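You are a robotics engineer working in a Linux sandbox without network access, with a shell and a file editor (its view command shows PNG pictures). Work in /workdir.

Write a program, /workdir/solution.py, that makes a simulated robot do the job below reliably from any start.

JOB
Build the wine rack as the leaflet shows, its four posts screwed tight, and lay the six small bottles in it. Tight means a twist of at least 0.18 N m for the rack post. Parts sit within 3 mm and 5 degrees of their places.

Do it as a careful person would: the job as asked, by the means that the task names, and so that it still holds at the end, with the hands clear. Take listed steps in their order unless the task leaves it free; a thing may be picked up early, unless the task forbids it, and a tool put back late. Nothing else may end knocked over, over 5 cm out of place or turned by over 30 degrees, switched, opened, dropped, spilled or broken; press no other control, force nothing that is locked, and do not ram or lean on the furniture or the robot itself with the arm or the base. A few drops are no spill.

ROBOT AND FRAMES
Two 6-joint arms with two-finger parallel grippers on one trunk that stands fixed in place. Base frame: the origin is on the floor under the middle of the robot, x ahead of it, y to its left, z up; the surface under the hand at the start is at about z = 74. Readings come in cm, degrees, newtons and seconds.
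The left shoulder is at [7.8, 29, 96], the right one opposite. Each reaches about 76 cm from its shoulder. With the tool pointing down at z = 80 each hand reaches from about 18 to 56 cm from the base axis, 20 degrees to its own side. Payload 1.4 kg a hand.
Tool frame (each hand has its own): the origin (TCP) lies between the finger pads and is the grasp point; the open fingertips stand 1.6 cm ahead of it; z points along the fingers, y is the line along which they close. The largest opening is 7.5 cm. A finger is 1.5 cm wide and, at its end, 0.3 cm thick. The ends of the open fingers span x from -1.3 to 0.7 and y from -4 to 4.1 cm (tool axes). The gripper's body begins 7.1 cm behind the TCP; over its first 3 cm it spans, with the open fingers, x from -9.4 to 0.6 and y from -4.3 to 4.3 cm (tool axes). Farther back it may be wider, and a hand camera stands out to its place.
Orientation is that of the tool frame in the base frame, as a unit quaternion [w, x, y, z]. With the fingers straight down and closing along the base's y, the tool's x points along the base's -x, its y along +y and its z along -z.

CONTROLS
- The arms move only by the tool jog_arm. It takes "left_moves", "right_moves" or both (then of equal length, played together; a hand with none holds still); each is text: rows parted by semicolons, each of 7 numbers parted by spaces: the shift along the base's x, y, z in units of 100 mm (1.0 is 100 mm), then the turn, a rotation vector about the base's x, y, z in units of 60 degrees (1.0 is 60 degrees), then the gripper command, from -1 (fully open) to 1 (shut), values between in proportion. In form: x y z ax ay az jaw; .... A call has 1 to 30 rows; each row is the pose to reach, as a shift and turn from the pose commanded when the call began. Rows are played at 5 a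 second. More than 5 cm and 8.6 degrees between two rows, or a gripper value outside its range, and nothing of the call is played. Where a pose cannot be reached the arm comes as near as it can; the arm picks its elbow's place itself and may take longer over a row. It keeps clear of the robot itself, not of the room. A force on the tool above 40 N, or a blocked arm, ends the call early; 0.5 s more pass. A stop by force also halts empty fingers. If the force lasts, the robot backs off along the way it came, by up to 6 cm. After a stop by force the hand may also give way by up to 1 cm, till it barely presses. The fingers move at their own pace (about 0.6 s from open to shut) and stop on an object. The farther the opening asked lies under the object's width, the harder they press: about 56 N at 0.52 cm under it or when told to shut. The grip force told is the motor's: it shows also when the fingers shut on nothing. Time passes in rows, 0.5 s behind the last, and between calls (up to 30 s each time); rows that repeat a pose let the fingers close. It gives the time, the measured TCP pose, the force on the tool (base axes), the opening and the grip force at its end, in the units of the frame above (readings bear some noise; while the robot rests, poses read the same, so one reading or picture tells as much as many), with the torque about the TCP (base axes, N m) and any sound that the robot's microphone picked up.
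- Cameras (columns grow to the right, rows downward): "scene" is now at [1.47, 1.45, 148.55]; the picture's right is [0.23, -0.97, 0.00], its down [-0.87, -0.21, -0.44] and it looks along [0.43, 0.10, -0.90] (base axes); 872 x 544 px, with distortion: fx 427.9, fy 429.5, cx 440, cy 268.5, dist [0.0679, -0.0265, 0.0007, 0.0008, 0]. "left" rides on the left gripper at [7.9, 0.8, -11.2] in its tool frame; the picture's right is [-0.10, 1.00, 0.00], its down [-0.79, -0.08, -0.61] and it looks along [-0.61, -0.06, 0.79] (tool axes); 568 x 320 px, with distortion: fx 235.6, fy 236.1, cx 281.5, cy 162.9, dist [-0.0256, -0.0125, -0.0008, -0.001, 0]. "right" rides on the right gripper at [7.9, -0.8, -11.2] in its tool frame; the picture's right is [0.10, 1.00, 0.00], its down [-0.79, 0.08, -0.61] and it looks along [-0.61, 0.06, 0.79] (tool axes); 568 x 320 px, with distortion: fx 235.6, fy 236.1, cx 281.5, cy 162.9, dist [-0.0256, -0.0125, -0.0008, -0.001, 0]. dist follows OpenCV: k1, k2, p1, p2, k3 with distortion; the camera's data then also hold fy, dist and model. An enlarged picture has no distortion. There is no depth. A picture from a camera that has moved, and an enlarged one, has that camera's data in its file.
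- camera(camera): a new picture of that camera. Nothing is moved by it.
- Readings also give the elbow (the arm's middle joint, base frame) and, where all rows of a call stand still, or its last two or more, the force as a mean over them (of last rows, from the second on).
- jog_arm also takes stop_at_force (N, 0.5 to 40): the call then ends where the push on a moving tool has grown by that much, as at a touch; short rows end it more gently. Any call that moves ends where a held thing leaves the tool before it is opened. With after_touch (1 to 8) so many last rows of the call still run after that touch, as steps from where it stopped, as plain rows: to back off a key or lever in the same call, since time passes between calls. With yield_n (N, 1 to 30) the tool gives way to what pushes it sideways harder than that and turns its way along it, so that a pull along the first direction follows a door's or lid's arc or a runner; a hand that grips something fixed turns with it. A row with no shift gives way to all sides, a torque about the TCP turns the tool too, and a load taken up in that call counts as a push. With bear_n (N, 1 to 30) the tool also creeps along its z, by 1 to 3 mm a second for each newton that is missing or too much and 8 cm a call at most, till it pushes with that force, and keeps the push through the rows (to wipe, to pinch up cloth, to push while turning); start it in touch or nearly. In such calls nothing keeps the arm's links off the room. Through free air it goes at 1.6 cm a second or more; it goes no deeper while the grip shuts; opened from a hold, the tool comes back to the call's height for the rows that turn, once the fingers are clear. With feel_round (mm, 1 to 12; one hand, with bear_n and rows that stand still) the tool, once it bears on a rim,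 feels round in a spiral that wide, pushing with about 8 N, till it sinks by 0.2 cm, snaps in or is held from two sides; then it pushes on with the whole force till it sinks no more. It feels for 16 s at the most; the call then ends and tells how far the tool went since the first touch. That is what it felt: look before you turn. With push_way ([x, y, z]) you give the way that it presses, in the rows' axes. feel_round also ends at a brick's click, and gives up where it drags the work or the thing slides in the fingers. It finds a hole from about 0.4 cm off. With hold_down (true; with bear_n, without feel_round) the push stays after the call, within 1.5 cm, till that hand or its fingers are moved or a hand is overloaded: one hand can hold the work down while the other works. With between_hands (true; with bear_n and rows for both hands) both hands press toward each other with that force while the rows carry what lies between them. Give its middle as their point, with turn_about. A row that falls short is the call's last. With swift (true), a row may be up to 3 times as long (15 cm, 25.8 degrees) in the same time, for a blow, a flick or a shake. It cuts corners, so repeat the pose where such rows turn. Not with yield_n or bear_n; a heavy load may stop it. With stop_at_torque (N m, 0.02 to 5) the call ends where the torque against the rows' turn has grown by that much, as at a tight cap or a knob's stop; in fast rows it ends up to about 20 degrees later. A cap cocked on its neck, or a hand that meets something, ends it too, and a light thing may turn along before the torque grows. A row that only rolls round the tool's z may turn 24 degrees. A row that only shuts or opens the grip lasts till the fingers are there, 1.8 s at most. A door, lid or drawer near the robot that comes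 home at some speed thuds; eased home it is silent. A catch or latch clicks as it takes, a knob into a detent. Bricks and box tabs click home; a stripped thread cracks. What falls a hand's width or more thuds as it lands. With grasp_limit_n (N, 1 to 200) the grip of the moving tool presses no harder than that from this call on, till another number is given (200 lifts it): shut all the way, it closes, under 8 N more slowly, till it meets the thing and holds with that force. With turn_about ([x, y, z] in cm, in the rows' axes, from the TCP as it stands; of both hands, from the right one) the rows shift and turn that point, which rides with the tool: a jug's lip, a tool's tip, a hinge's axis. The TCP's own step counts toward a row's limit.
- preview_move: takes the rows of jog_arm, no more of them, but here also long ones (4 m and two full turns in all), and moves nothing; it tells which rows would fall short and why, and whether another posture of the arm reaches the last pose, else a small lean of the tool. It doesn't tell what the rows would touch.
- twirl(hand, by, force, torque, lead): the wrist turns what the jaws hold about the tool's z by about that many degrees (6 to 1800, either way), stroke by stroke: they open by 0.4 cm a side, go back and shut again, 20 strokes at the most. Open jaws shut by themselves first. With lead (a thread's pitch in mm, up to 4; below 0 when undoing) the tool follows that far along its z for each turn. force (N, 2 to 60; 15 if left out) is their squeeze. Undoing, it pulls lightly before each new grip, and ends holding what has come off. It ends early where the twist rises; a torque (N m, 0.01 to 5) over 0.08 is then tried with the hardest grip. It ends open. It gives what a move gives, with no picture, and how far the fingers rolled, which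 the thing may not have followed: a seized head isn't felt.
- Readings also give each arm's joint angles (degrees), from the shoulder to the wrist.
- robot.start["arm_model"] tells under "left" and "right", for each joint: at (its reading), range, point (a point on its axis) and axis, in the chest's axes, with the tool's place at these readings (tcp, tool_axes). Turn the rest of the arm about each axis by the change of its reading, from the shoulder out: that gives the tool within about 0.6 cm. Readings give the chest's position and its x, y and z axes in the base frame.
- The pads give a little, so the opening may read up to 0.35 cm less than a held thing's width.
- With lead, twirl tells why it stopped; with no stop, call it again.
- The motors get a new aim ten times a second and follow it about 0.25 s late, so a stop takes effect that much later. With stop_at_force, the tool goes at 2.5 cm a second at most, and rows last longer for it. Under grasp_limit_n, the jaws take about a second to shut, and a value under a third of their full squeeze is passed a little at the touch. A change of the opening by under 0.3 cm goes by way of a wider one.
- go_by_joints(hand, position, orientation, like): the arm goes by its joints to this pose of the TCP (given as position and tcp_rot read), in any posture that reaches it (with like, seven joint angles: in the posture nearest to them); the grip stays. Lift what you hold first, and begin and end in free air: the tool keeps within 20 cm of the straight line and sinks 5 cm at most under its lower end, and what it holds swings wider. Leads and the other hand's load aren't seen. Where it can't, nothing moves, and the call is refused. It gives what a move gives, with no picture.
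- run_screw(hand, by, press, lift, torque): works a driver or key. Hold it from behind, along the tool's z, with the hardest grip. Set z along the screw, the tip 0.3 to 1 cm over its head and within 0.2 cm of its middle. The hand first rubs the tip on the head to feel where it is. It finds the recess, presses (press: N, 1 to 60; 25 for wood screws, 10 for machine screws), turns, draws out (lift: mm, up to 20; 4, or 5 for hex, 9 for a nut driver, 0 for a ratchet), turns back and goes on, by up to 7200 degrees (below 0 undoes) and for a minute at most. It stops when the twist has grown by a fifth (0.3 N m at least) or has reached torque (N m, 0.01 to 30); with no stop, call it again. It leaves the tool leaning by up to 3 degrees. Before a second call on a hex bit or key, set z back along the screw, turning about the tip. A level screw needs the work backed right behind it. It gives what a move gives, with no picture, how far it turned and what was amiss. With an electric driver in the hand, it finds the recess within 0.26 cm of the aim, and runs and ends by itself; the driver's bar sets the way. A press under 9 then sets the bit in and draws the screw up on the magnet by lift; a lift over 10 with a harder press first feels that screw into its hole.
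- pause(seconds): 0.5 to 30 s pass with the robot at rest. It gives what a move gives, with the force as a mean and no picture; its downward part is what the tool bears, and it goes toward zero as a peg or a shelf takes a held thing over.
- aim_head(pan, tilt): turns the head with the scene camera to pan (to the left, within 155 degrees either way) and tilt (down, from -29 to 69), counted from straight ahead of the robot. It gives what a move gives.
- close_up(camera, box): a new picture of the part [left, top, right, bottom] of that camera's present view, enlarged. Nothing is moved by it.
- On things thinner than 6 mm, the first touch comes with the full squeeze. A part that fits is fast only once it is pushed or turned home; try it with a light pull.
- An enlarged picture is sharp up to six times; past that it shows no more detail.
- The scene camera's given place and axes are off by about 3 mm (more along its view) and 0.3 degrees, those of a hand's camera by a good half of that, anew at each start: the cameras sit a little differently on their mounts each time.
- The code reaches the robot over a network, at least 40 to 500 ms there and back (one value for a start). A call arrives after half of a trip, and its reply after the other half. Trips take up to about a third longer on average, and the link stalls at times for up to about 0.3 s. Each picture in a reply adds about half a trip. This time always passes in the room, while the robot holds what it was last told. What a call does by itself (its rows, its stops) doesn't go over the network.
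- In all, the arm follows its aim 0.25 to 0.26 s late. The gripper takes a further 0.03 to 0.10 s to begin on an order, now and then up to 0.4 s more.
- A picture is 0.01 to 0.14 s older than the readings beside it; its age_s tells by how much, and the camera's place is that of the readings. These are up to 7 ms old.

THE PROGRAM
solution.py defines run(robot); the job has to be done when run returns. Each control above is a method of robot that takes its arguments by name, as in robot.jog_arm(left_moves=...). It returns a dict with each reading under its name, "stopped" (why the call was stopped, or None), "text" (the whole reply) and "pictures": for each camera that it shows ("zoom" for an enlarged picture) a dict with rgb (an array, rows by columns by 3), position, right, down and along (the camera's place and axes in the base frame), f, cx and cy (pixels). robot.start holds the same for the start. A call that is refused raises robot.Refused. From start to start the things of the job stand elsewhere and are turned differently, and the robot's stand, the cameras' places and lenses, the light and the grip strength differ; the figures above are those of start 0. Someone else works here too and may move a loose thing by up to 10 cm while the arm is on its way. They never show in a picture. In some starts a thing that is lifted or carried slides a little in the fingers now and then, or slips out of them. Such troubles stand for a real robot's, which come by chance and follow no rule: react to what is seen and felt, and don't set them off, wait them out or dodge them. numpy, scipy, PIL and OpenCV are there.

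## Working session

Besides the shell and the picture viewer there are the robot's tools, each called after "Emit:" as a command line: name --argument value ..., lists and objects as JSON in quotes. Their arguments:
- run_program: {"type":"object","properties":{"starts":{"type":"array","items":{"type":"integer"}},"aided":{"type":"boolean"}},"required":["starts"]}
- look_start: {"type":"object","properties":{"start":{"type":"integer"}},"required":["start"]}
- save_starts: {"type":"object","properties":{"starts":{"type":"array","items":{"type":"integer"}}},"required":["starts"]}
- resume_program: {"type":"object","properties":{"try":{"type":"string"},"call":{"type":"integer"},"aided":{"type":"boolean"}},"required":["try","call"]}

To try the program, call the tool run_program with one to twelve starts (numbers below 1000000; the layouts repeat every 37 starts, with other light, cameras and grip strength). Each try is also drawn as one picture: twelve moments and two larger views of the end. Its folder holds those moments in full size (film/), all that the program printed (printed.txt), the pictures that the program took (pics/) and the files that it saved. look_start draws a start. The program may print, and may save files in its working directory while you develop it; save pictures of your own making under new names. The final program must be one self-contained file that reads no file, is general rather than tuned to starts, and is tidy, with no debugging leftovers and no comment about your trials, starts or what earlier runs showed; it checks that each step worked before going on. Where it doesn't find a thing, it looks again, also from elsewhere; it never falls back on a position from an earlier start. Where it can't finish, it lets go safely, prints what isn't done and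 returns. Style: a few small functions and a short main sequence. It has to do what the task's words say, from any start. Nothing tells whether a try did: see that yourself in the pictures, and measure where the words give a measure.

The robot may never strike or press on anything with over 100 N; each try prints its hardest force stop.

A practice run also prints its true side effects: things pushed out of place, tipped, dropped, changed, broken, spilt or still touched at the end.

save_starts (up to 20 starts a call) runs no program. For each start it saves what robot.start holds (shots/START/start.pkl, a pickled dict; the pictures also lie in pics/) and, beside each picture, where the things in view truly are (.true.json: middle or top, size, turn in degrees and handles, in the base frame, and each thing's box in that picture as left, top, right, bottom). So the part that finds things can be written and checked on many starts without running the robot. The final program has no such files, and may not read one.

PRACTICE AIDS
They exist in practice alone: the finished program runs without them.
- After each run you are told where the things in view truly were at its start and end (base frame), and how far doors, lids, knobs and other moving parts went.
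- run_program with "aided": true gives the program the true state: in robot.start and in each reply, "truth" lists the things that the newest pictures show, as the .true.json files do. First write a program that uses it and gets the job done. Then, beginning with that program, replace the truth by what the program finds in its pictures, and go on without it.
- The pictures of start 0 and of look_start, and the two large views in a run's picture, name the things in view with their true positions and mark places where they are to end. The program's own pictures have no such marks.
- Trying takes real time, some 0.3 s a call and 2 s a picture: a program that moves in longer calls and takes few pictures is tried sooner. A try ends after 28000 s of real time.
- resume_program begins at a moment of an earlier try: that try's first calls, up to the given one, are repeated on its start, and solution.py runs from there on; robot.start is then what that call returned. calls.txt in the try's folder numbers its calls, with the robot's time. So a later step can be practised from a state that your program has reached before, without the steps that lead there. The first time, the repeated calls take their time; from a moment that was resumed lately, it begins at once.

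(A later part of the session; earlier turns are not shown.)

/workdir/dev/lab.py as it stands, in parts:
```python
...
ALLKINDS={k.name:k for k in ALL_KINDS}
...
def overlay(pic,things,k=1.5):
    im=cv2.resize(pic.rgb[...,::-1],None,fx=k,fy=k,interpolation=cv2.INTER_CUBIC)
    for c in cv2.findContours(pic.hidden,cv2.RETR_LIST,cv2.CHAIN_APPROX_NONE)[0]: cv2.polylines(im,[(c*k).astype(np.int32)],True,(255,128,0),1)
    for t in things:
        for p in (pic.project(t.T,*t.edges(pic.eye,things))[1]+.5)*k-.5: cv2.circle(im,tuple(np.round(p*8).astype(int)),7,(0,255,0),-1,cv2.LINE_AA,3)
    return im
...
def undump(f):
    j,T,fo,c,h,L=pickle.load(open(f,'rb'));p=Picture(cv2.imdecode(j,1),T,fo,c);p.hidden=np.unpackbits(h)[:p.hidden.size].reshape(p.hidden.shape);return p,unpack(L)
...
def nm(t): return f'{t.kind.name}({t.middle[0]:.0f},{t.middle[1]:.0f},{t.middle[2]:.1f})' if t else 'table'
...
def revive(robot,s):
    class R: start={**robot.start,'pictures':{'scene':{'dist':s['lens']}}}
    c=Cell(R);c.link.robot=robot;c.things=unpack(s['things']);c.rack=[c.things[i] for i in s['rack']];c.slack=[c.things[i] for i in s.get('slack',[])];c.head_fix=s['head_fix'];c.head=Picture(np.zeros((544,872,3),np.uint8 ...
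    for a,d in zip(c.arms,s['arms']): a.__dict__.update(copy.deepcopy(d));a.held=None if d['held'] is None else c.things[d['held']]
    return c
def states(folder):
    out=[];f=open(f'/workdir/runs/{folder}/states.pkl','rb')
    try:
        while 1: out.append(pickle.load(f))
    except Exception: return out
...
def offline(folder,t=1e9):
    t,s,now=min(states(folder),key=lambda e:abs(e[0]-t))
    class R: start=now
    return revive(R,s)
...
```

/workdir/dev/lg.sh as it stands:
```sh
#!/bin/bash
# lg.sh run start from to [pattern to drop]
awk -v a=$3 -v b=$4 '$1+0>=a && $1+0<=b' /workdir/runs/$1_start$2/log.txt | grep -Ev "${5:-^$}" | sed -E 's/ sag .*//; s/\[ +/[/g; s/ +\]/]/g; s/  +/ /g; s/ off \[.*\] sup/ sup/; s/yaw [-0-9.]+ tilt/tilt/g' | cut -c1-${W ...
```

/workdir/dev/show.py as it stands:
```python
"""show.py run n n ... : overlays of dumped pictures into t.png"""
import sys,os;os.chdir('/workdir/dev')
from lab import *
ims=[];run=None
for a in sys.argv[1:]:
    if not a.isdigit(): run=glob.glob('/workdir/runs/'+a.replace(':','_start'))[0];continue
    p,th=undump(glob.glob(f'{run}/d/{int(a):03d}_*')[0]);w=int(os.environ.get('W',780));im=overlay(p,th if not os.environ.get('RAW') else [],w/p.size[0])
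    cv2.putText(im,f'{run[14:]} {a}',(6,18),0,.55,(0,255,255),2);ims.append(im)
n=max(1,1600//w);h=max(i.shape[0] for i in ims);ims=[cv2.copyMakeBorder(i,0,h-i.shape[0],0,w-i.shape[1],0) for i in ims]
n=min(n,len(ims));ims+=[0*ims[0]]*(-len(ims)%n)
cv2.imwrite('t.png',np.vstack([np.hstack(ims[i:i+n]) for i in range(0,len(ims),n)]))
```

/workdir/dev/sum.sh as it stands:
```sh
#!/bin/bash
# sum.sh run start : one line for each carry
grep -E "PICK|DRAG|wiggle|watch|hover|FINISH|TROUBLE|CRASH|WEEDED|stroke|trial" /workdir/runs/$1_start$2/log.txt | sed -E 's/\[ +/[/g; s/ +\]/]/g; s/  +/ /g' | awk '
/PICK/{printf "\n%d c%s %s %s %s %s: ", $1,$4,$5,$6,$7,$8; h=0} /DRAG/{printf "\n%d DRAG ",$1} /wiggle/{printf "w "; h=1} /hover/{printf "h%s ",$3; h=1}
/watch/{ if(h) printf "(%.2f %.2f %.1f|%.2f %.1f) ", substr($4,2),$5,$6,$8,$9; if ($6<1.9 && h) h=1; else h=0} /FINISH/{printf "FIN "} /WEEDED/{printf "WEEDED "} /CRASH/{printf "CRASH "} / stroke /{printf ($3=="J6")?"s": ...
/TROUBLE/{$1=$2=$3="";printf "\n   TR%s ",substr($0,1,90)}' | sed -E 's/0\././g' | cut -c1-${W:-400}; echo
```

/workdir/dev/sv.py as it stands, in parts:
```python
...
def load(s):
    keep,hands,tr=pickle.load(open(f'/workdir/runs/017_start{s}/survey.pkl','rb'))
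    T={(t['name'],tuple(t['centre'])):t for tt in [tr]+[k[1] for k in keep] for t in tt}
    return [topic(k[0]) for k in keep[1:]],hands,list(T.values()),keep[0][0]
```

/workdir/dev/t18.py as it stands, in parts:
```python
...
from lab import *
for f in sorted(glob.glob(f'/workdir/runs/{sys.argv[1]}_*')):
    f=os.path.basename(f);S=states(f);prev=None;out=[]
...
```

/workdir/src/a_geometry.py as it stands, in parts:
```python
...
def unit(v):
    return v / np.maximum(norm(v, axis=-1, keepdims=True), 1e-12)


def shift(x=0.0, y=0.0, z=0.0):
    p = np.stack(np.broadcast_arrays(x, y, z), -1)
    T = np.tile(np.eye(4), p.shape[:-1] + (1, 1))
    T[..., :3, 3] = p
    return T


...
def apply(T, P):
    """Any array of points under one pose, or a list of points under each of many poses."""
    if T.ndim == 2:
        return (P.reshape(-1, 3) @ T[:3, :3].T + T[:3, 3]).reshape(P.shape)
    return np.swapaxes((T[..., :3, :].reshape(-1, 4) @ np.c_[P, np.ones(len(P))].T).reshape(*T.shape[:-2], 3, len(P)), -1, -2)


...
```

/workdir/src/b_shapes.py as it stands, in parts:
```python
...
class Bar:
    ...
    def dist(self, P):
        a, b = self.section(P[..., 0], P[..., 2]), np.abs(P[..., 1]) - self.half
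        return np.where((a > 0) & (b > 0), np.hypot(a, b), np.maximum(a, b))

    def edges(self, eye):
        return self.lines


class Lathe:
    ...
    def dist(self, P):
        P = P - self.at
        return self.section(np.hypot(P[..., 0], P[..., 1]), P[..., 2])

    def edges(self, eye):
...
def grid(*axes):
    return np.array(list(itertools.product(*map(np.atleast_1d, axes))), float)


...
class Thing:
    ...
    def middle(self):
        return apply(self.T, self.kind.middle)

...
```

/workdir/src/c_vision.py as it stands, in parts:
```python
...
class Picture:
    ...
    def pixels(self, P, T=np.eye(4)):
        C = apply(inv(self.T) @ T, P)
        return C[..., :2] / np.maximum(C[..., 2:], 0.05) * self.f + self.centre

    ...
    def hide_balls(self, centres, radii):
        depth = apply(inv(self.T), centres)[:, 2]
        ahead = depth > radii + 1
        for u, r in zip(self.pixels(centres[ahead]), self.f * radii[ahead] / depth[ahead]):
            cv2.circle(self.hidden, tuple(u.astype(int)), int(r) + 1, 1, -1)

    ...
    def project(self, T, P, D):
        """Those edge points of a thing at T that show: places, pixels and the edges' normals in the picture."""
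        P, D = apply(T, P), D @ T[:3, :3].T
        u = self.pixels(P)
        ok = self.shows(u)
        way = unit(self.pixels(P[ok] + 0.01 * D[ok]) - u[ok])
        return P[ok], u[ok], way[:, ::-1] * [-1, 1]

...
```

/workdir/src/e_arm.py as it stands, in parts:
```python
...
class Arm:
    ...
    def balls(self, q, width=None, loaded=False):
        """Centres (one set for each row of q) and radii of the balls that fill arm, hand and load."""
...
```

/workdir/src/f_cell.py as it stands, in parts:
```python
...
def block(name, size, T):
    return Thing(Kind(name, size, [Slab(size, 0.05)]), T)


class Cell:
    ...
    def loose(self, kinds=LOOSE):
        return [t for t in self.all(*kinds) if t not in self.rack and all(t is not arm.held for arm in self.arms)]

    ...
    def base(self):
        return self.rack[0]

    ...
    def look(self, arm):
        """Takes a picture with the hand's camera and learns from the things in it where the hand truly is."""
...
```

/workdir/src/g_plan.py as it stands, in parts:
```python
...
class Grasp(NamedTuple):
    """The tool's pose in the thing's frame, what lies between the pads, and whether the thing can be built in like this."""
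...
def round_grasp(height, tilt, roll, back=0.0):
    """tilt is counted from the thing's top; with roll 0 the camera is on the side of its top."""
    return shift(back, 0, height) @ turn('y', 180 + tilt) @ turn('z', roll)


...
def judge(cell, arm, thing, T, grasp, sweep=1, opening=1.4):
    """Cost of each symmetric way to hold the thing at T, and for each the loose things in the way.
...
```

View /workdir/dev/t.png

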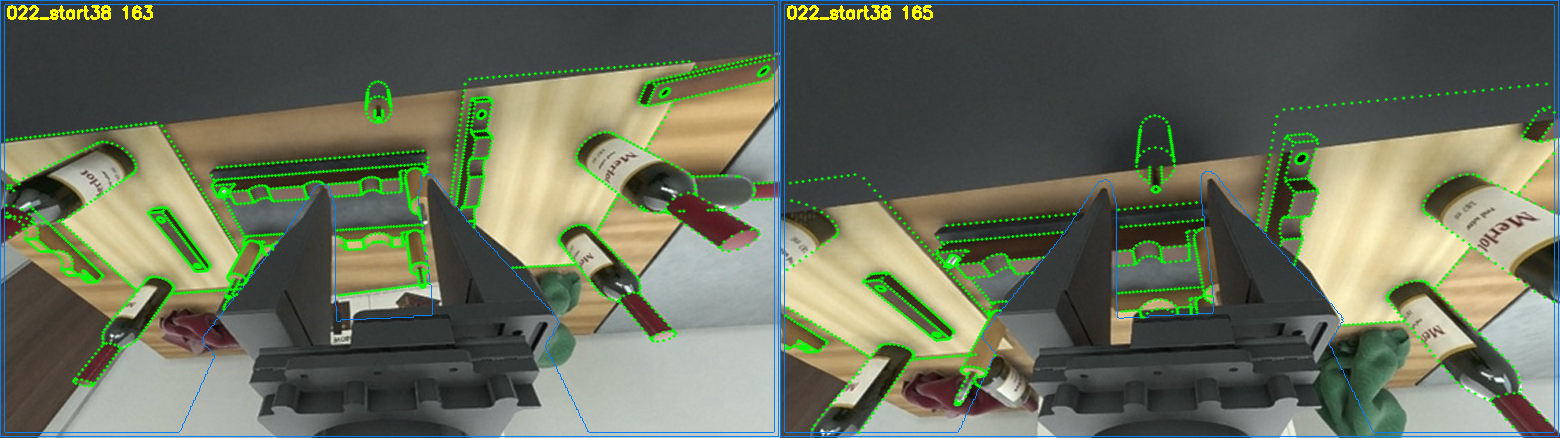

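```bash
cd /workdir; W=420 dev/sum.sh 022 40 | sed -n '4,16p'; grep -E "find|WEEDED" runs/022_start40/log.txt | grep -v "s \[\] lack" | sed -E 's/\[ +/[/g; s/ +\]/]/g; s/  +/ /g' | cut -c1-150 | tail -8;  grep -E "PICK" runs/022_start40/log.txt | sed -E 's/\[ +/[/g; s/ +\]/]/g; s/  +/ /g' | cut -c1-170 | tail -6; cd dev; python -c "
from lab import *
c=offline('022_start40');print([nm(t) for t in c.loose([POST])],[nm(t) for t in c.rack])"; grep -c PICK ../runs/022_start51/log.txt;  grep -E "PICK|DRAG|BLOCKED" ../runs/022_start51/log.txt | sed -E 's/\[ +/[/g; s/ +\]/]/g; s/  +/ /g; s/true-model.*//' | cut -c1-170 | head -16
```

```text
110 c50 r bottle rail(33,-34,76.2) g0: h13 (-.01 .09 2.5|.20 2.7) h5 (.23 -.12 2.6|-.19 2.6) h5 (.11 .05 2.0|.01 2.0) FIN 
189 c103 l neck rail(36,8,76.7) g0: h5 (.10 .12 2.7|-.09 2.7) h13 (.03 .09 2.7|.36 2.7) h13 (.13 .02 2.7|.01 2.9) h13 (.04 .02 2.4|.03 2.4) w (.01 .16 .1|.12 .0) FIN 
304 c183 r post(26,-55,79.8) g0 cost: h5 (.10 -.02 1.0|-.02 1.0) (.18 -.07 3.0|-.03 3.0) h5 (-.04 .07 .4|.09 .4) ssssssSFIN 
474 c258 l post(37,41,79.1) g0 cost: h9 (.02 -.03 .2|-.03 .2) sssssssFIN 
637 c330 r post(51,-21,79.0) g0 cost: WEEDED 
   TR   336 something has been moved 
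737 c365 l post(49,31,79.8) g0 cost: 
   TR   371 the post is not where it was WEEDED 
828 c400 l post(27,26,79.8) g0 cost: h9 (.02 -.11 1.1|-.09 1.1) (.12 -.00 2.9|.03 2.9) h5 (-.00 .11 1.1|.14 1.1) (.10 .12 3.2|.16 3.2) h5 (.19 .25 1.1|.06 1.1) (-.01 -.13 3.1|-.05 3.1) h5 (.12 .00 1.0|-.01 1.0) (.05 -.10 3.0|-.13 3.0) h5 (-.07 -.08 1.0|-.01 1.0) (.01 .00 2.9|-.00 2.9) h5 (.06 .33 1.1|.28 1.1) (-.04 .28 3.0|.22 3.0) h5 (.02 .06 1.2|.07 1.2) (.20 -.03 3.1|-.01 3.1) h9 (.18 .13 1.1|.10 1.1) (.04 -.05 3.
   TR   527 the post does not go on WEEDED 
1117 c581 l post(50,3,79.1) g0 cost: h5 (-.17 .08 .5|.13 .5) sssssssFIN 
   TR   654 no way to move a post 
   TR   662 no way to move a post 
 110.2 find 45 0.4s ['post(51,-21,79.0) 0.61'] lacking []
 659.2 WEEDED ['post(51,-21,79.0)']
 737.3 find 207 0.3s ['post(49,31,79.8) 0.51'] lacking []
 759.5 WEEDED ['post(49,31,79.8)']
 828.3 find 241 0.2s ['post(23,37,75.3) 0.92'] lacking []
 1003.8 WEEDED ['post(23,37,75.3)']
 1117.4 find 371 0.5s ['post(61,46,75.3) 0.82'] lacking []
 1117.4 find 382 0.4s ['post(20,-4,75.3) 0.67'] lacking []
 304.0 PICK call 183 r post(26,-55,79.8) g0 cost 1.5 -> [43.46 -25.23 77.22] FINAL [] true-model [0.22 0.19 -0.04] yaw -122.0 tilt 0
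 474.2 PICK call 258 l post(37,41,79.1) g0 cost 0.8 -> [31.42 1.3 77.11] FINAL [] true-model [0.39 0.16 -0.06] yaw 90.0 tilt 0
 637.2 PICK call 330 r post(51,-21,79.0) g0 cost 0.9 -> [32.51 -25.93 77.3] FINAL [] true-model [-6.51 -4.25 3.15] yaw 71.0 tilt 0
 737.3 PICK call 365 l post(49,31,79.8) g0 cost 0.9 -> [42.61 1.44 77.1] FINAL [] true-model [-21.33 -5.06 -0.05] yaw -147.0 tilt 0
 828.3 PICK call 400 l post(27,26,79.8) g0 cost 2.1 -> [42.62 1.43 77.08] FINAL [] true-model [0.36 0.2 -0.03] yaw -147.0 tilt 0
 1117.4 PICK call 581 l post(50,3,79.1) g0 cost 0.9 -> [42.69 1.41 76.95] FINAL [] true-model [0.35 0.09 -0.09] yaw -111.0 tilt 0
['post(20,-4,75.3)'] ['base(38,-12,76.2)', 'bottle rail(43,-12,76.9)', 'neck rail(32,-13,77.4)', 'post(44,-26,82.2)', 'post(32,1,82.2)', 'post(43,1,82.2)']
1
 67.7 DRAG call 29 [34.18 -18.7 76.1] 0.3 
 67.7 BLOCKED r stud(48,-24,76.1) g1 cost 0.3 -> [49.8 -8.27 74.03] ['neck rail(31,0,75.8)']
 67.7 PICK call 29 l neck rail(31,0,75.8) g0 cost 2.4 -> [55.89 25.55 74.] [] 
 116.5 DRAG call 54 [34.18 -18.7 76.1] 0.3 
 170.0 DRAG call 81 [34.05 -14.97 76.11] 15.0 
 207.9 DRAG call 98 [33.36 -11.08 76.19] 30.9 
 237.1 DRAG call 113 [38.1 -14.14 76.14] 54.1 
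 264.3 DRAG call 128 [35.39 -11.5 76.07] 69.7 
 289.8 DRAG call 143 [36.92 -12.54 76.16] 77.2 
 314.7 DRAG call 158 [36.9 -12.52 76.2] 77.0 
 338.9 DRAG call 173 [36.9 -12.52 76.18] 77.0 
 362.5 DRAG call 188 [36.9 -12.52 76.19] 77.0 
 386.1 DRAG call 203 [36.89 -12.52 76.2] 77.0 
 409.6 DRAG call 218 [36.9 -12.52 76.19] 77.1 
 433.5 DRAG call 233 [36.89 -12.52 76.19] 77.1 
 456.4 DRAG call 248 [36.89 -12.51 76.18] 77.0 
```

```bash
cd /workdir/dev; python - <<'E'
import json,glob
for f in glob.glob('/workdir/shots/3/pics/*.true.json'):
    d=json.load(open(f)); L=d if isinstance(d,list) else d.get('things',d)
    print(f[-22:],[(t.get('centre') or t.get('middle')) for t in L if 'post' in t['name']])
E
W=190 ./lg.sh 022 51 316 340 "look|track" | head; W=1400 python show.py 022:40 1
```

```text
cs/000_scene.true.json [[27.2, 26.4, 79.8], [37.4, 40.8, 79.0], [26.2, -54.6, 79.8]]
cs/000_right.true.json [[27.2, 26.4, 79.8], [37.4, 40.8, 79.0], [26.2, -54.6, 79.8]]
ics/000_left.true.json [[27.2, 26.4, 79.8], [37.4, 40.8, 79.0], [26.2, -54.6, 79.8]]
 319.0 move r 1 [37.72 -27.77 96.66] err [0.02 0.1 0.28 -0.05 -0.71 -0.13] dq [0.24 -0.62 0.11 -0.23 0.19 0.33]
 321.8 move r 1 [37.32 -27.85 84.25] err [-0.31 0.03 -0.13 0.05 0.89 -0.06] dq [0.04 0.25 -0.04 0.66 -0.1 0.12]
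 324.2 move r 4 [38.46 -27.41 81.53] err [0.1 0.04 0.21 0.16 -0.26 -0.19] dq [-0.02 -0.29 -0.15 0.15 -0.09 0.2]
 326.3 move r 2 [38.48 -27.42 80.1] err [-0.14 -0.17 -0.22 -0.05 0.17 0.02] dq [-0.25 0.18 0.36 -0.33 -0.02 -0.27]
 327.8 move r 3 [39.24 -26.8 77.7] err [0.01 0.07 0.08 0.04 -0.14 0.22] dq [0.11 -0.19 0.07 -0.01 -0.05 -0.1]
 331.0 shut 0.75
 333.8 move r 7 [39.68 -26.7 77.61] err [-4.31 -0.5 -0.02 -1.58 9.04 -0.3] dq [0.22 -0.7 1.32 8.49 0.66 0.42]
 338.9 move r 8 [38.98 -27.41 84.26] err [-0.07 0.05 -0.28 -0.12 0.5 0.09] dq [0.14 0.57 -0.09 0.02 0.08 0.04]
 338.9 DRAG call 173 [36.9 -12.52 76.18] 77.0 true-model [0.1 0.22 -0.08] tilt 0
```

View /workdir/dev/t.png

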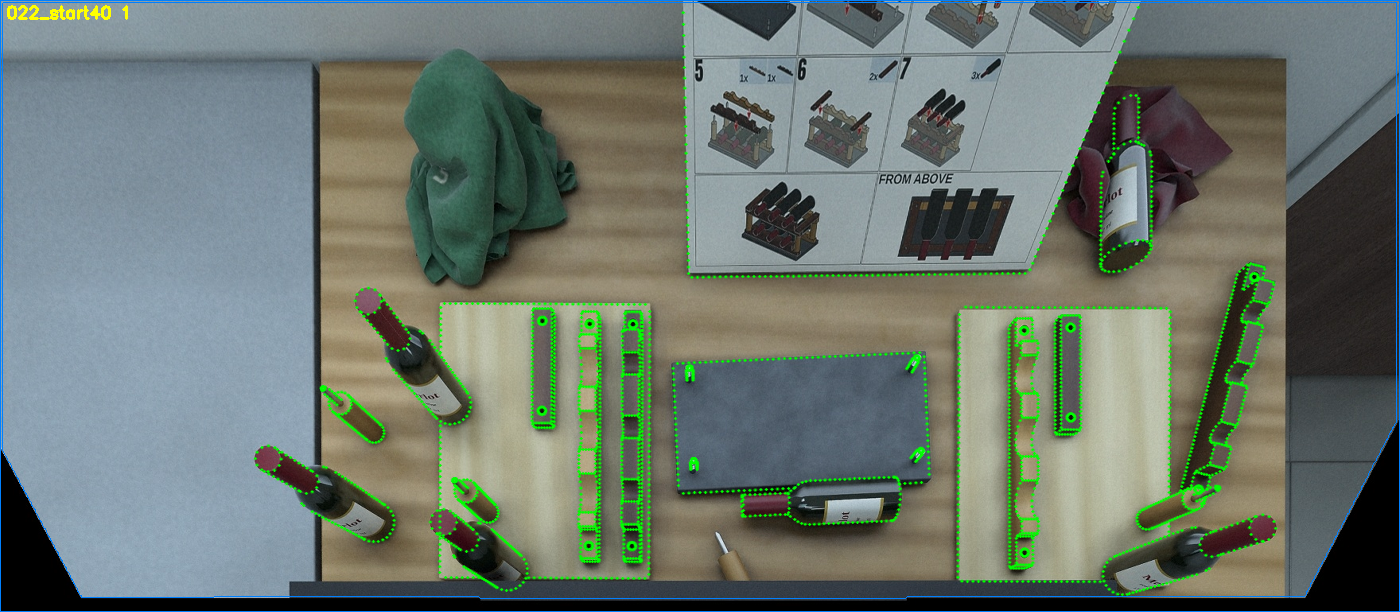

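```bash
cd /workdir/dev; cat > t19.py <<'E'
from lab import *
# pictures that see the trunk's front from low down
best=[]
for f in glob.glob('/workdir/runs/022_start40/d/*look.pkl')+glob.glob('/workdir/runs/022_start38/d/*look.pkl')+glob.glob('/workdir/runs/022_start63/d/*look.pkl'):
    j,T,fo,c,h,L=pickle.load(open(f,'rb'));d=np.array([16.5,-4,78])-T[:3,3];cc=T[:3,:3].T@d
    if cc[2]>0 and abs(cc[0]/cc[2])<1.2 and -.7<cc[1]/cc[2]<.3 and T[0,3]>25: best.append((norm(d)+T[2,3]-85,f,T[:3,3]))
for b in sorted(best)[:12]: print(b)
E
python t19.py
```

```text
(np.float64(15.879012732469164), '/workdir/runs/022_start63/d/168_look.pkl', array([25.14,  8.99, 84.12]))
(np.float64(15.898998572167628), '/workdir/runs/022_start63/d/166_look.pkl', array([25.6 , 11.56, 82.36]))
(np.float64(20.2039212808036), '/workdir/runs/022_start63/d/164_look.pkl', array([25.14, 13.73, 84.45]))
(np.float64(21.238573070574915), '/workdir/runs/022_start63/d/148_look.pkl', array([ 25.27, -19.66,  86.41]))
(np.float64(21.699654350967208), '/workdir/runs/022_start38/d/071_look.pkl', array([29.24, -8.62, 89.15]))
(np.float64(24.87309841865209), '/workdir/runs/022_start38/d/068_look.pkl', array([29.37, -8.75, 90.98]))
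(np.float64(25.444229957996527), '/workdir/runs/022_start63/d/158_look.pkl', array([25.26,  3.27, 92.22]))
(np.float64(27.57384630152562), '/workdir/runs/022_start40/d/113_look.pkl', array([32.62,  0.14, 91.28]))
(np.float64(27.864371927695956), '/workdir/runs/022_start63/d/060_look.pkl', array([32.71,  9.15, 89.18]))
(np.float64(28.015906453040657), '/workdir/runs/022_start40/d/101_look.pkl', array([32.63,  0.11, 91.55]))
(np.float64(28.052597309801797), '/workdir/runs/022_start40/d/095_look.pkl', array([32.63, -0.01, 91.59]))
(np.float64(28.075591154412365), '/workdir/runs/022_start40/d/107_look.pkl', array([32.53,  0.07, 91.64]))
```

```bash
cd /workdir/dev; cat > t20.py <<'E'
from lab import *
ims=[]
for f in ['63/d/168','63/d/148','40/d/113','38/d/071']:
    p,th=undump(f'/workdir/runs/022_start{f}_look.pkl');im=overlay(p,[],780/568)
    for z,x,c in ((88.5,16.5,(0,255,0)),(74,16.5,(0,255,255)),(74,10,(0,0,255)),(84,16.5,(255,0,255))):
        P=grid(x,np.arange(-45,46,1.),z);P=P[apply(inv(p.T),P)[:,2]>1]
        for u in p.pixels(P)*780/568: cv2.circle(im,tuple(u.astype(int).tolist()),2,c,-1)
    ims.append(im)
cv2.imwrite('t.png',np.vstack([np.hstack(ims[:2]),np.hstack(ims[2:])]))
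E
python t20.py
```

```text
(no output)
```

View /workdir/dev/t.png

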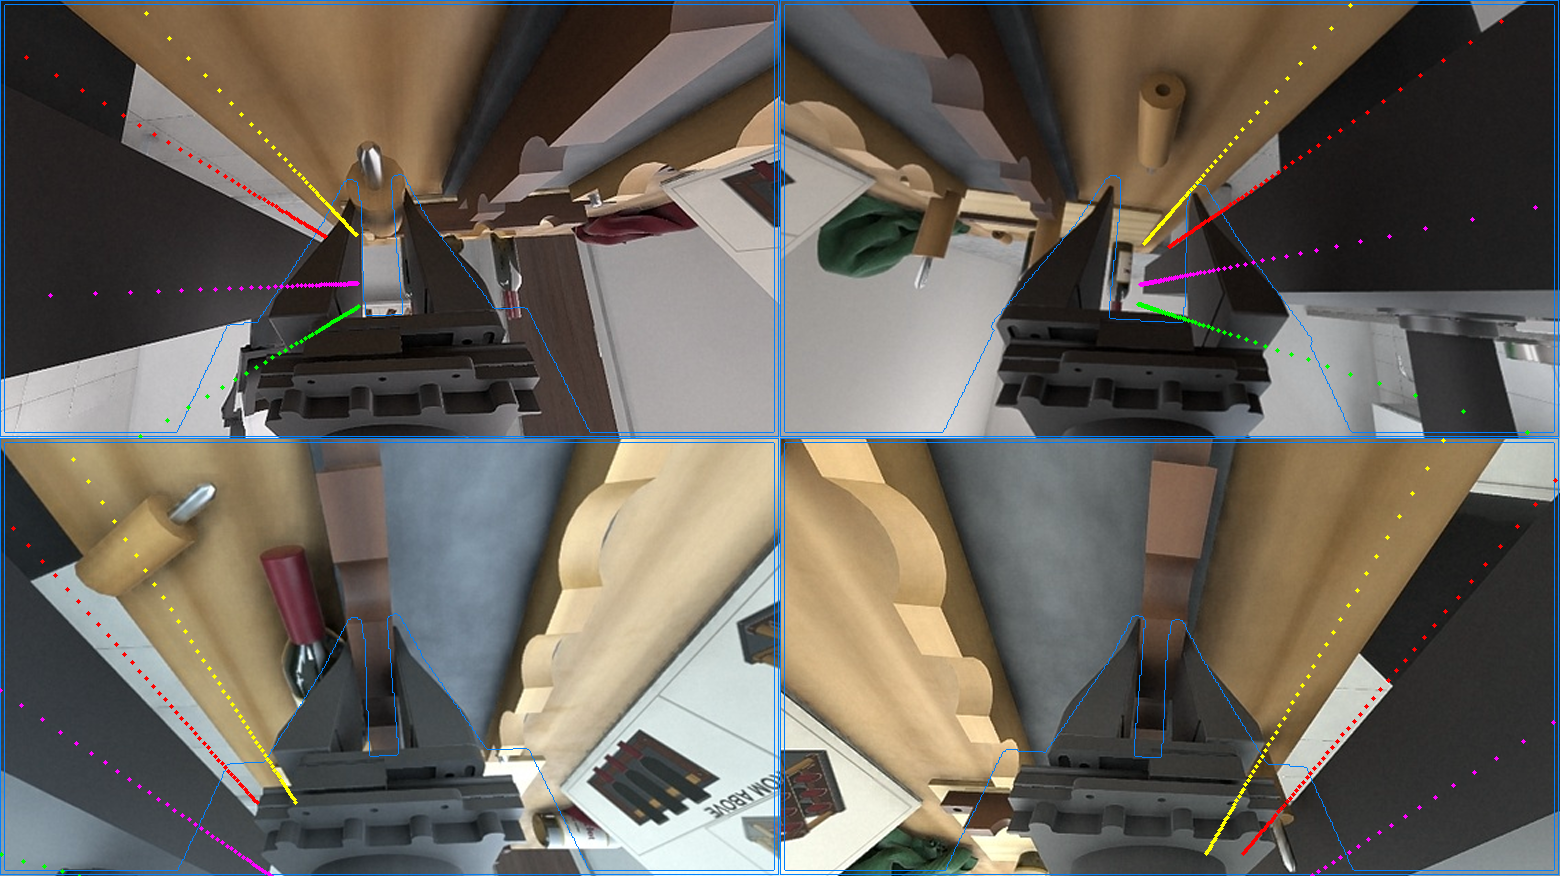

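```bash
cd /workdir/dev; cat > t20.py <<'E'
from lab import *
def line(f,u,w=780):
    p,th=undump(glob.glob(f'/workdir/runs/022_start{f}_*')[0]);r=p.T[:3,:3]@np.r_[(np.array(u)*p.size[0]/w-p.centre)/p.f,1];n=unit(np.array([r[2],-r[0]]));return np.r_[n,n@p.eye[[0,2]]],p.eye
def meet(L):
    A=np.array([l[0] for l in L]);x=np.linalg.lstsq(A[:,:2],A[:,2],rcond=None)[0];print(x,A[:,:2]@x-A[:,2],[l[1] for l in L])
meet([line('63/d/168',(2,380)),line('63/d/148',(778,291)),line('40/d/001',(700,582),1400),line('38/d/163',(380,103)),line('38/d/165',(380,165))])
meet([line('63/d/168',(125,142)),line('63/d/148',(497,178)),line('40/d/113',(33,143)),line('38/d/071',(612,248))])
E
python t20.py
```

```text
[16.52 85.72] [ 0.   -0.   -0.3   0.35 -0.06] [array([25.14,  8.99, 84.12]), array([ 25.27, -19.66,  86.41]), array([  2.06,   0.01, 148.95]), array([ 10.76,  13.03, 109.32]), array([10.87, 13.37, 97.41])]
[14.92 78.42] [ 0.1   0.08 -0.32  0.14] [array([25.14,  8.99, 84.12]), array([ 25.27, -19.66,  86.41]), array([32.62,  0.14, 91.28]), array([29.24, -8.62, 89.15])]
```

```bash
cd /workdir/dev; cat > t21.py <<'E'
from lab import *
c=offline('022_start40');post=c.loose([POST])[0];print(post.T,[nm(t) for t in c.loose() if t.dist(post.middle,20)<20])
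for top in (88.5,86.2):
    c.fixed[0]=block('trunk',(40,90,30),shift(-3.5,0,top-30))
    for h,back in ((4.5,.7),(6,.7),(8.6,.7)):
        for tilt in (30,40,50,60,70,80,90,105,125):
            for roll in (0,180):
                g=Grasp(round_grasp(h,tilt,roll,back),2.5 if h<7 else .8,0)
                r=[judge(c,arm,post,post.T,g) for arm in c.arms];v=[x[0].min() for x in r]
                if min(v)<30: print(top,h,tilt,roll,np.round(v,1),[nm(b) for b in r[np.argmin(v)][1][r[np.argmin(v)][0].argmin()]])
E
python t21.py
```

```text
[[-0.    0.45  0.89 15.08]
 [-0.   -0.89  0.45 -6.27]
 [ 1.    0.    0.   75.3 ]
 [ 0.    0.    0.    1.  ]] ['bottle(27,-14,76.4)', 'bottle rail(36,13,76.3)', 'post(20,-4,75.3)']
86.2 4.5 80 180 [3.6 3.5] []
```

```bash
cd /workdir; cat > dev/bot.sh <<'E'
#!/bin/bash
# bot.sh run start kind: each watch and finish of one kind: estimated miss, and true-model relative to the base's
python3 - "$@" <<'P'
import sys,re,numpy as np
np.set_printoptions(precision=2,suppress=True)
run,start,kind=sys.argv[1:4];on=False
def arr(s): return np.array(s.split(),float)
def f(a): return ' '.join(f'{v:.2f}'.replace('0.','.') for v in a)
for l in open(f'/workdir/runs/{run}_start{start}/log.txt'):
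    if 'PICK' in l:
        on=f' {kind}(' in l and 'FINAL' in l
        if on: print('\n'+' '.join(l.split()[:1]+l.split()[3:7]),end=': ')
    elif on and ('watch' in l or 'FINISH' in l):
        a=[arr(x) for x in re.findall(r'\[([-0-9. e]+)\]',l)]
        if len(a)==3 and (a[0][2]<1 or 'FINISH' in l): print('FIN' if 'FINISH' in l else '',f'({f(a[0][:3])}|{f(a[0][5:])} T {f(a[1]-a[2])})',end='')
    elif on and 'TROUBLE' in l: print(' TR',' '.join(l.split()[4:9]),end='')
print()
P
E
chmod +x dev/bot.sh; for s in 39 46 63 68; do echo == $s; dev/bot.sh 022 $s bottle | cut -c1-420; done
```

```text
== 39

1353.5 680 l bottle(47,42,83.0) g4:  (.25 -.08 .25|.27 T .06 -.07 .04)FIN (.03 .08 -.02|-.01 T -.09 -.02 .11)
1412.4 714 r bottle(31,-46,83.8) g2:  (-.05 .03 .04|.09 T .18 .01 .05)FIN (-.02 .19 -.01|-.01 T .04 -.03 .11)
1475.5 746 l bottle(59,41,83.1) g4:  (.04 .06 .14|.12 T -.01 -.07 .09)FIN (.02 .15 -.03|-.01 T -.10 -.10 .14)
1828.9 957 r bottle(46,-49,83.8) g4:  (-.15 -.21 .11|.18 T .03 -.07 -.06) (.00 .12 .18|.11 T -.22 .01 .17)FIN (-.03 .22 -.01|-.00 T -.20 -.06 .11)
1892.1 995 l bottle(32,49,76.4) g5:  (-.08 -1.06 .65|2.87 T -.03 -.08 -.57) (-.14 .36 .75|.77 T -.22 -.13 -.08) (.09 -.25 .72|1.40 T -.08 .01 -.57) (-.10 .18 .53|.61 T -.17 -.06 -.10) TR the bottle does not lie TR no room to put the TR no room to put the TR no room to put the
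2071.0 1091 r bottle(36,-13,89.9) g4:  (-.16 -.04 -.14|.04 T .04 -.04 .09)FIN (-.04 -.01 -.01|.00 T -.01 -.11 .06)
2228.5 1169 r bottle(55,-5,83.6) g4:  (.16 .10 -.09|.14 T -.05 -.03 .13)FIN (-.05 .20 -.03|-.02 T -.14 -.06 .18)
== 46

1372.9 655 l bottle(56,36,84.0) g4:  (.20 -.01 -.06|.17 T .14 -.05 .02)FIN (.00 .16 -.03|-.02 T -.02 -.07 .12)
1430.5 682 l bottle(39,41,84.0) g2:  (.03 .13 .24|.12 T .00 -.03 .06)FIN (.03 .24 -.01|.01 T .01 -.03 .11)
1487.3 711 r bottle(25,-38,84.0) g2:  (-.05 .11 .13|.11 T .06 -.01 .10)FIN (.04 .14 -.02|-.00 T .01 -.07 .13)
1816.0 879 r bottle(41,-35,84.0) g0:  (.11 .12 .05|.02 T .00 .02 .07)FIN (.02 .24 .01|.00 T -.12 -.07 .09)
1877.3 907 r bottle(41,-55,76.6) g6:  (-.01 -.27 -.34|.16 T .17 -.03 .16) (.10 .04 .34|.36 T .16 .00 .07)FIN (.05 .09 -.01|-.01 T .22 -.09 .05)
1996.4 970 l bottle(41,33,76.8) g6:  (.05 -.22 .08|.53 T -.04 -.18 .01) (-.13 .01 .55|.47 T -.07 -.10 .07) (.09 -.17 .55|.55 T -.01 -.18 .03) (-.11 -.05 .34|.53 T .00 -.19 .02) (.07 -.08 .51|.46 T -.07 -.22 .00) (-.18 -.11 .59|.56 T .06 -.23 .01) TR the bottle does not lie
2137.6 1045 l bottle(40,32,77.1) g4:  (-.06 .10 .12|.22 T .11 -.12 -.02) TR the bottle lies too farFIN (.03 .30 -.01|-.00 T -.09 -.09 .17)
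2214.4 1083 l bottle(37,10,88.0) g4:  (-.03 .09 .06|.19 T .11 -.13 .02)FIN (.00 .27 -.01|-.01 T -.07 -.22 .17)
== 63

1392.8 655 l bottle(40,40,84.1) g4:  (.12 -.12 .17|.14 T .16 .06 .04)FIN (.02 .03 -.01|-.00 T .01 .11 .10)
1451.4 686 l bottle(52,47,84.2) g2:  (.18 -.02 .27|.24 T .10 -.04 .08)FIN (-.02 .08 -.03|-.01 T .01 .06 .15)
1503.2 713 r bottle(49,-53,83.2) g2:  (-.04 .04 .13|.06 T .11 .05 .11)FIN (-.02 .23 -.00|-.01 T -.06 .08 .10)
1825.7 899 l bottle(22,41,84.0) g4:  (-.07 .01 .16|.16 T -.01 .14 .05)FIN (.03 .17 -.01|-.01 T -.16 .11 .12)
1879.8 928 r bottle(28,-44,84.0) g2:  (-.04 .14 .22|.13 T -.10 .07 .07) TR the bottle lies too farFIN (-.04 .34 -.02|-.02 T -.28 .04 .14)
1952.3 964 l bottle(38,5,88.1) g4:  (.00 .23 .11|.10 T .06 .04 .03) (-.04 .15 .14|.12 T .03 .01 .01)FIN (-.04 .26 -.02|-.01 T -.09 .02 .15)
2058.6 1021 r bottle(43,-36,76.8) g4:  (-.06 -.07 -.01|.09 T -.12 .05 .04) TR the bottle does not sitFIN (.13 .18 -.57|-.14 T -.27 .09 .39)
2115.5 1055 r bottle(38,-10,87.9) g4:  (-.11 -.06 -.06|.10 T .03 .16 .08)FIN (-.02 .07 .00|.00 T -.11 .09 .11)
== 68

995.3 456 l bottle(46,36,84.0) g0:  (-.37 -1.20 .61|1.36 T -.02 .00 .03) (-.06 .07 .09|.02 T .08 .03 .05)FIN (-.03 .12 -.01|-.00 T .03 .12 .11)
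1061.3 490 l bottle(37,50,83.2) g2:  (-.10 .16 .15|.08 T .02 .04 -.01) (.08 .03 .08|.10 T .16 .03 .02)FIN (.02 .15 .02|.02 T .04 .10 .09)
1117.6 522 r bottle(31,-46,83.2) g2:  (.04 .20 .16|.09 T -.02 .05 .09) (-.04 .03 .09|.10 T .04 .08 .01)FIN (-.04 .08 -.00|-.01 T -.01 .08 .11)
1480.7 718 r bottle(44,-36,83.9) g0:  (.05 .06 .06|.02 T .10 .17 .07) TR the bottle does not sitFIN (.03 .49 -.13|-.26 T -.34 .14 .31)
1540.7 751 l bottle(42,2,87.8) g4:  (-.03 .28 .12|-.23 T -.19 .17 .30) (.12 .41 -.18|-.08 T -.11 .05 .22) (.12 .02 -.02|.13 T -.11 .01 .12)FIN (.05 -.04 -.02|-.01 T .04 .04 .11)
1613.3 795 r bottle(42,-55,76.5) g6:  (.51 -.40 .55|1.44 T .13 .01 .07) (-.11 -.05 .12|-.02 T .03 -.01 .15)FIN (-.03 -.17 -.02|-.01 T .16 .04 .10)
1733.1 854 l bottle(54,37,76.6) g4:  (-.02 .07 .11|.09 T .15 .07 .01)FIN (-.03 .13 .01|-.00 T .07 .04 .10)
```

```bash
cd /workdir; awk '$1+0>=2036 && $1+0<=2056' runs/022_start46/log.txt | grep -E "move|watch" | sed -E 's/\[ +/[/g; s/ +\]/]/g; s/  +/ /g; s/0\././g; s/true-model.*//' | cut -c1-220; echo; awk '$1+0>=1934 && $1+0<=1975' runs/022_start39/log.txt | grep -E "move |watch" | sed -E 's/\[ +/[/g; s/ +\]/]/g; s/  +/ /g; s/0\././g; s/true-model.*//; s/sag.*//' | cut -c1-220 | head -20; cd dev;  python show.py 022:39 $(grep -E " track .*bottle\(" ../runs/022_start39/log.txt | awk '$1>1945 && $1<1975 {print $3}' | tail -1) 022:46 $(grep -E " track .*bottle\(" ../runs/022_start46/log.txt | awk '$1>2040 && $1<2075 {print $3}' | tail -1)
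```

```text
 2036.7 move l 1 [39.4 1.35 89.32] err [-.11 -.06 -.09 .21 -.05 .07] dq [.23 -.08 .32 -.18 .22 .29] sag [-.58 -.18 -1.57 -.15 -1.62 -3.] lag [.42 1.79 1.13 1.27 .68 .88]
 2038.0 move l 1 [39.53 1.43 88.71] err [.02 .03 -.1 -.07 -.13 .46] dq [-.07 -.13 .43 -.44 .02 .39] sag [-.54 -.12 -1.79 .06 -1.63 -3.] lag [.4 1.8 1.01 1.15 .69 .98]
 2039.4 move l 1 [39.51 1.46 88.6] err [-. .05 .39 -.01 -.04 .26] dq [-.07 -.31 -.41 .69 .02 .19] sag [-.54 .04 -1.58 -.28 -1.63 -3.] lag [.4 1.85 1.11 1.31 .7 1.02]
 2041.1 move l 3 [39.38 1.57 87.94] err [-.13 .16 .43 -.12 .14 -.14] dq [-.17 -.57 -.07 .71 -.18 -.31] sag [-.54 .04 -1.58 -.28 -1.63 -3.] lag [.4 1.85 1.11 1.31 .7 1.02]
 2041.1 look l 583 ok moved [-.09 -.14 .21 .21 -.2 -.06] off [-.23 -.21 -.62 1.35 .44 .49] [.47 .31 -.28] sup .57 540
 2041.1 watch miss [.05 -.22 .08 -.03 -.21 .53] 
 2045.5 move l 3 [39.56 1.37 9.06] err [.05 -.1 -.1 -.08 -.15 .41] dq [.07 .05 .14 -.34 .03 .47] sag [-.58 .01 -1.65 -.11 -1.64 -3.] lag [.39 1.84 1.14 1.38 .7 .9]
 2045.5 look l 586 ok moved [.13 .09 -.18 -.22 .2 .1] off [-.55 .06 -.6 1.13 .15 .29] [.49 .3 -.29] sup .61 564
 2045.5 watch miss [-.02 .1 2.03 .11 .1 2.11] 
 2049.0 move l 1 [39.83 1.41 89.3] err [.25 -.06 -.11 -.1 -.54 .22] dq [-.04 .1 .05 -.66 .18 .17] sag [-.56 -.04 -1.68 .22 -1.73 -3.] lag [.4 1.83 1.12 1.2 .67 .94]
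 205.3 move l 1 [39.55 1.46 88.6] err [-.03 -.01 -.2 -.18 -.04 .2] dq [-.04 -.07 .58 -.62 -.12 .17] sag [-.56 -. -1.97 .53 -1.67 -3.] lag [.4 1.82 .97 1.03 .65 .98]
 2051.6 move l 1 [39.54 1.46 88.36] err [-.04 -.01 .15 -. -.14 .11] dq [.06 -.26 .04 .11 .08 .17] sag [-.56 .13 -1.99 .48 -1.71 -3.] lag [.41 1.86 .96 1.06 .64 1.02]
 2053.0 move l 2 [39.51 1.48 88.23] err [-.07 .01 .72 .01 -.14 .01] dq [.06 -.64 -.7 1.23 .08 .07] sag [-.56 .13 -1.99 .48 -1.71 -3.] lag [.41 1.86 .96 1.06 .64 1.02]
 2053.0 look l 589 ok moved [-.02 .05 .2 .02 -.1 .14] off [-.58 -.19 -.65 1.36 .22 .4] [.49 .31 -.27] sup .58 529
 2053.0 watch miss [-.13 .01 .55 -.07 .01 .47] 

 1934.1 move l 5 [37.39 -13.93 9.88] err [-1.79 .19 -1.87 2.02 4.07 -1.34] dq [.92 .33 1.85 1.35 -2.87 -.03] 
 1934.1 watch miss [-.76 -1.42 2.22 -.75 -1.38 3.23] 
 1936.8 move l 2 [38.38 -13.83 89.04] err [-.76 .29 -.91 .94 2.77 -.26] dq [.07 .45 -.02 1.66 -2.1 .15] 
 1936.8 watch miss [-.08 -1.06 .65 -.16 -.89 2.87] 
 194.8 move l 4 [38.65 -14.18 88.] err [-.64 -.13 -.72 .09 2.06 -.35] dq [.26 .48 -.28 .86 -1.83 .28] 
 1941.9 move l 1 [39.09 -14. 88.12] err [-.2 .06 . .09 1.05 -.06] dq [-.04 -.04 -.49 1.07 -.93 .08] 
 1943.2 move l 1 [39.06 -14.11 88.05] err [-.23 -.06 .53 .33 .39 -.75] dq [.16 -.58 -.34 1.07 -.33 -.62] 
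 1944.9 move l 2 [39.26 -14.08 89.33] err [-.03 -.02 -.09 .31 .08 .02] dq [.06 .4 -.58 .53 .07 .08] 
 1946.0 move l 1 [39.29 -13.84 88.36] err [-. .21 -.36 -.16 -.22 .23] dq [-.04 -.42 1.72 -1.44 .17 .18] 
 1947.4 move l 1 [39.2 -13.89 88.1] err [-.09 .17 -.02 .02 .23 -.1] dq [-.04 -.54 .91 -.33 -.23 -.12] 
 1948.5 move l 1 [39.25 -13.88 88.1] err [-.04 .17 .59 .05 .05 .02] dq [-.04 -.78 .06 .77 -.03 -.02] 
 195.0 move l 3 [39.26 -13.9 88.03] err [-.03 .16 1.21 -.04 .01 .02] dq [-.04 -1.22 -.55 1.71 -.03 -.02] 
 195.0 watch miss [-.14 .36 .75 -.14 .36 .77] 
 1953.4 move l 2 [39.17 -14.21 89.85] err [.18 -.03 .06 .02 -. -.2] dq [-.19 .11 -.32 .01 -.06 -.45] 
 1953.4 watch miss [-.19 .29 2.14 -.11 .3 2.37] 
 1956.3 move l 1 [39.15 -14.03 88.58] err [.15 .21 -.37 -.18 .45 .35] dq [-.34 .01 .6 -.54 -.47 .12] 
 1957.6 move l 1 [38.98 -14.22 88.39] err [-.03 .02 .04 .45 -.49 -.11] dq [.16 .09 .01 .08 .63 -.08] 
 1958.8 move l 1 [39.19 -14.06 88.32] err [.18 .17 .57 .47 -.4 .09] dq [-.14 -.26 -.63 1.07 .53 -.18] 
 196.3 move l 2 [38.78 -14.37 88.81] err [-.23 -.13 -.84 -.06 1.43 -.29] dq [-.04 .65 -.01 -.16 -1.37 -.08] 
 1961.5 move l 1 [38.97 -14.53 89.03] err [-.04 -.29 .08 -.6 .28 .03] dq [.06 .31 -.9 .26 -.47 .22] 
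```

View /workdir/dev/t.png

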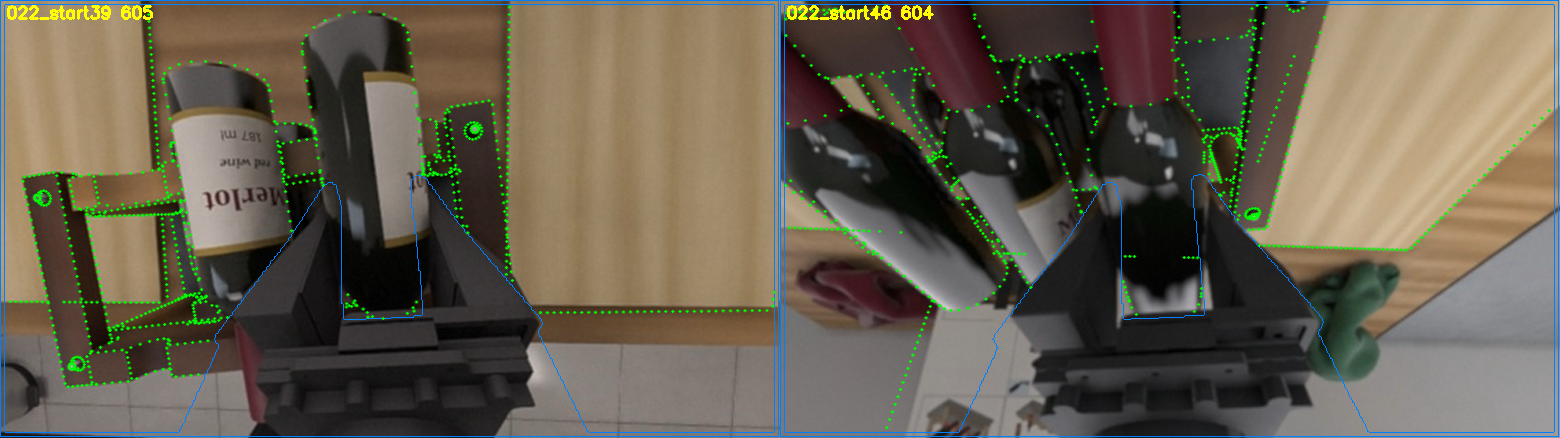

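```bash
cd /workdir; grep -l feel_round runs/*/calls.txt | head; grep -h feel_round runs/*/calls.txt | cut -c1-260 | head -8; grep -h -i "felt\|sank\|spiral" runs/0[01]*/printed.txt | cut -c1-250 | head -8; cat > dev/t22.py <<'E'
# how much of the held thing and of the rack the head would see at each fitting
from lab import *
kind=ALLKINDS[sys.argv[2]]
for f in sorted(glob.glob(f'/workdir/runs/{sys.argv[1]}_*')):
    f=os.path.basename(f);S=states(f);out=[];done=False
    for k,(t,s,now) in enumerate(S):
        held=[i for i,a in enumerate(s['arms']) if a['held'] is not None and s['things'][a['held']][0]==kind.name]
        if not held: done=False;continue
        th=Thing(kind,s['things'][s['arms'][held[0]]['held']][1]);base=Thing(BASE,s['things'][s['rack'][0]][1])
        if done or norm((th.middle-base.middle)[:2])>16 or th.middle[2]>(84 if kind is POST else 91): continue
        done=True
        class R: start=now
        c=revive(R,s);p=c.head
        for arm in c.arms: p.hide_balls(*arm.balls(arm.q,arm.width))
        L=th.edges(p.eye,c.things);P=p.project(th.T,*L)[0];out.append(f"{'lr'[held[0]]}{len(P)}/{len(L[0])}")
    print(f[9:],*out,end=' | ')
E
cd dev; python t22.py 022 post
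```

```text
37 r17/90 l29/89 r33/89 r26/89 | 38 r20/89 r19/89 l31/89 | 39 r25/89 l19/89 l28/90 r17/89 | 40 r26/89 l42/90 l34/89 l31/89 | 41 r0/89 r0/89 l29/89 r23/89 l15/89 | 44 r23/90 r21/89 r21/89 r22/89 l8/89 | 46 l30/89 l30/89 r3/89 r26/90 | 50 r8/89 r24/89 l30/90 l32/90 | 51 | 62 r14/89 l28/89 r26/89 l7/90 l0/90 l6/89 | 63 l27/89 r43/90 l4/88 r12/87 l37/86 l14/87 r0/89 r21/90 | 68 r30/90 r14/89 l27/90 l20/90 r24/89 | 
```

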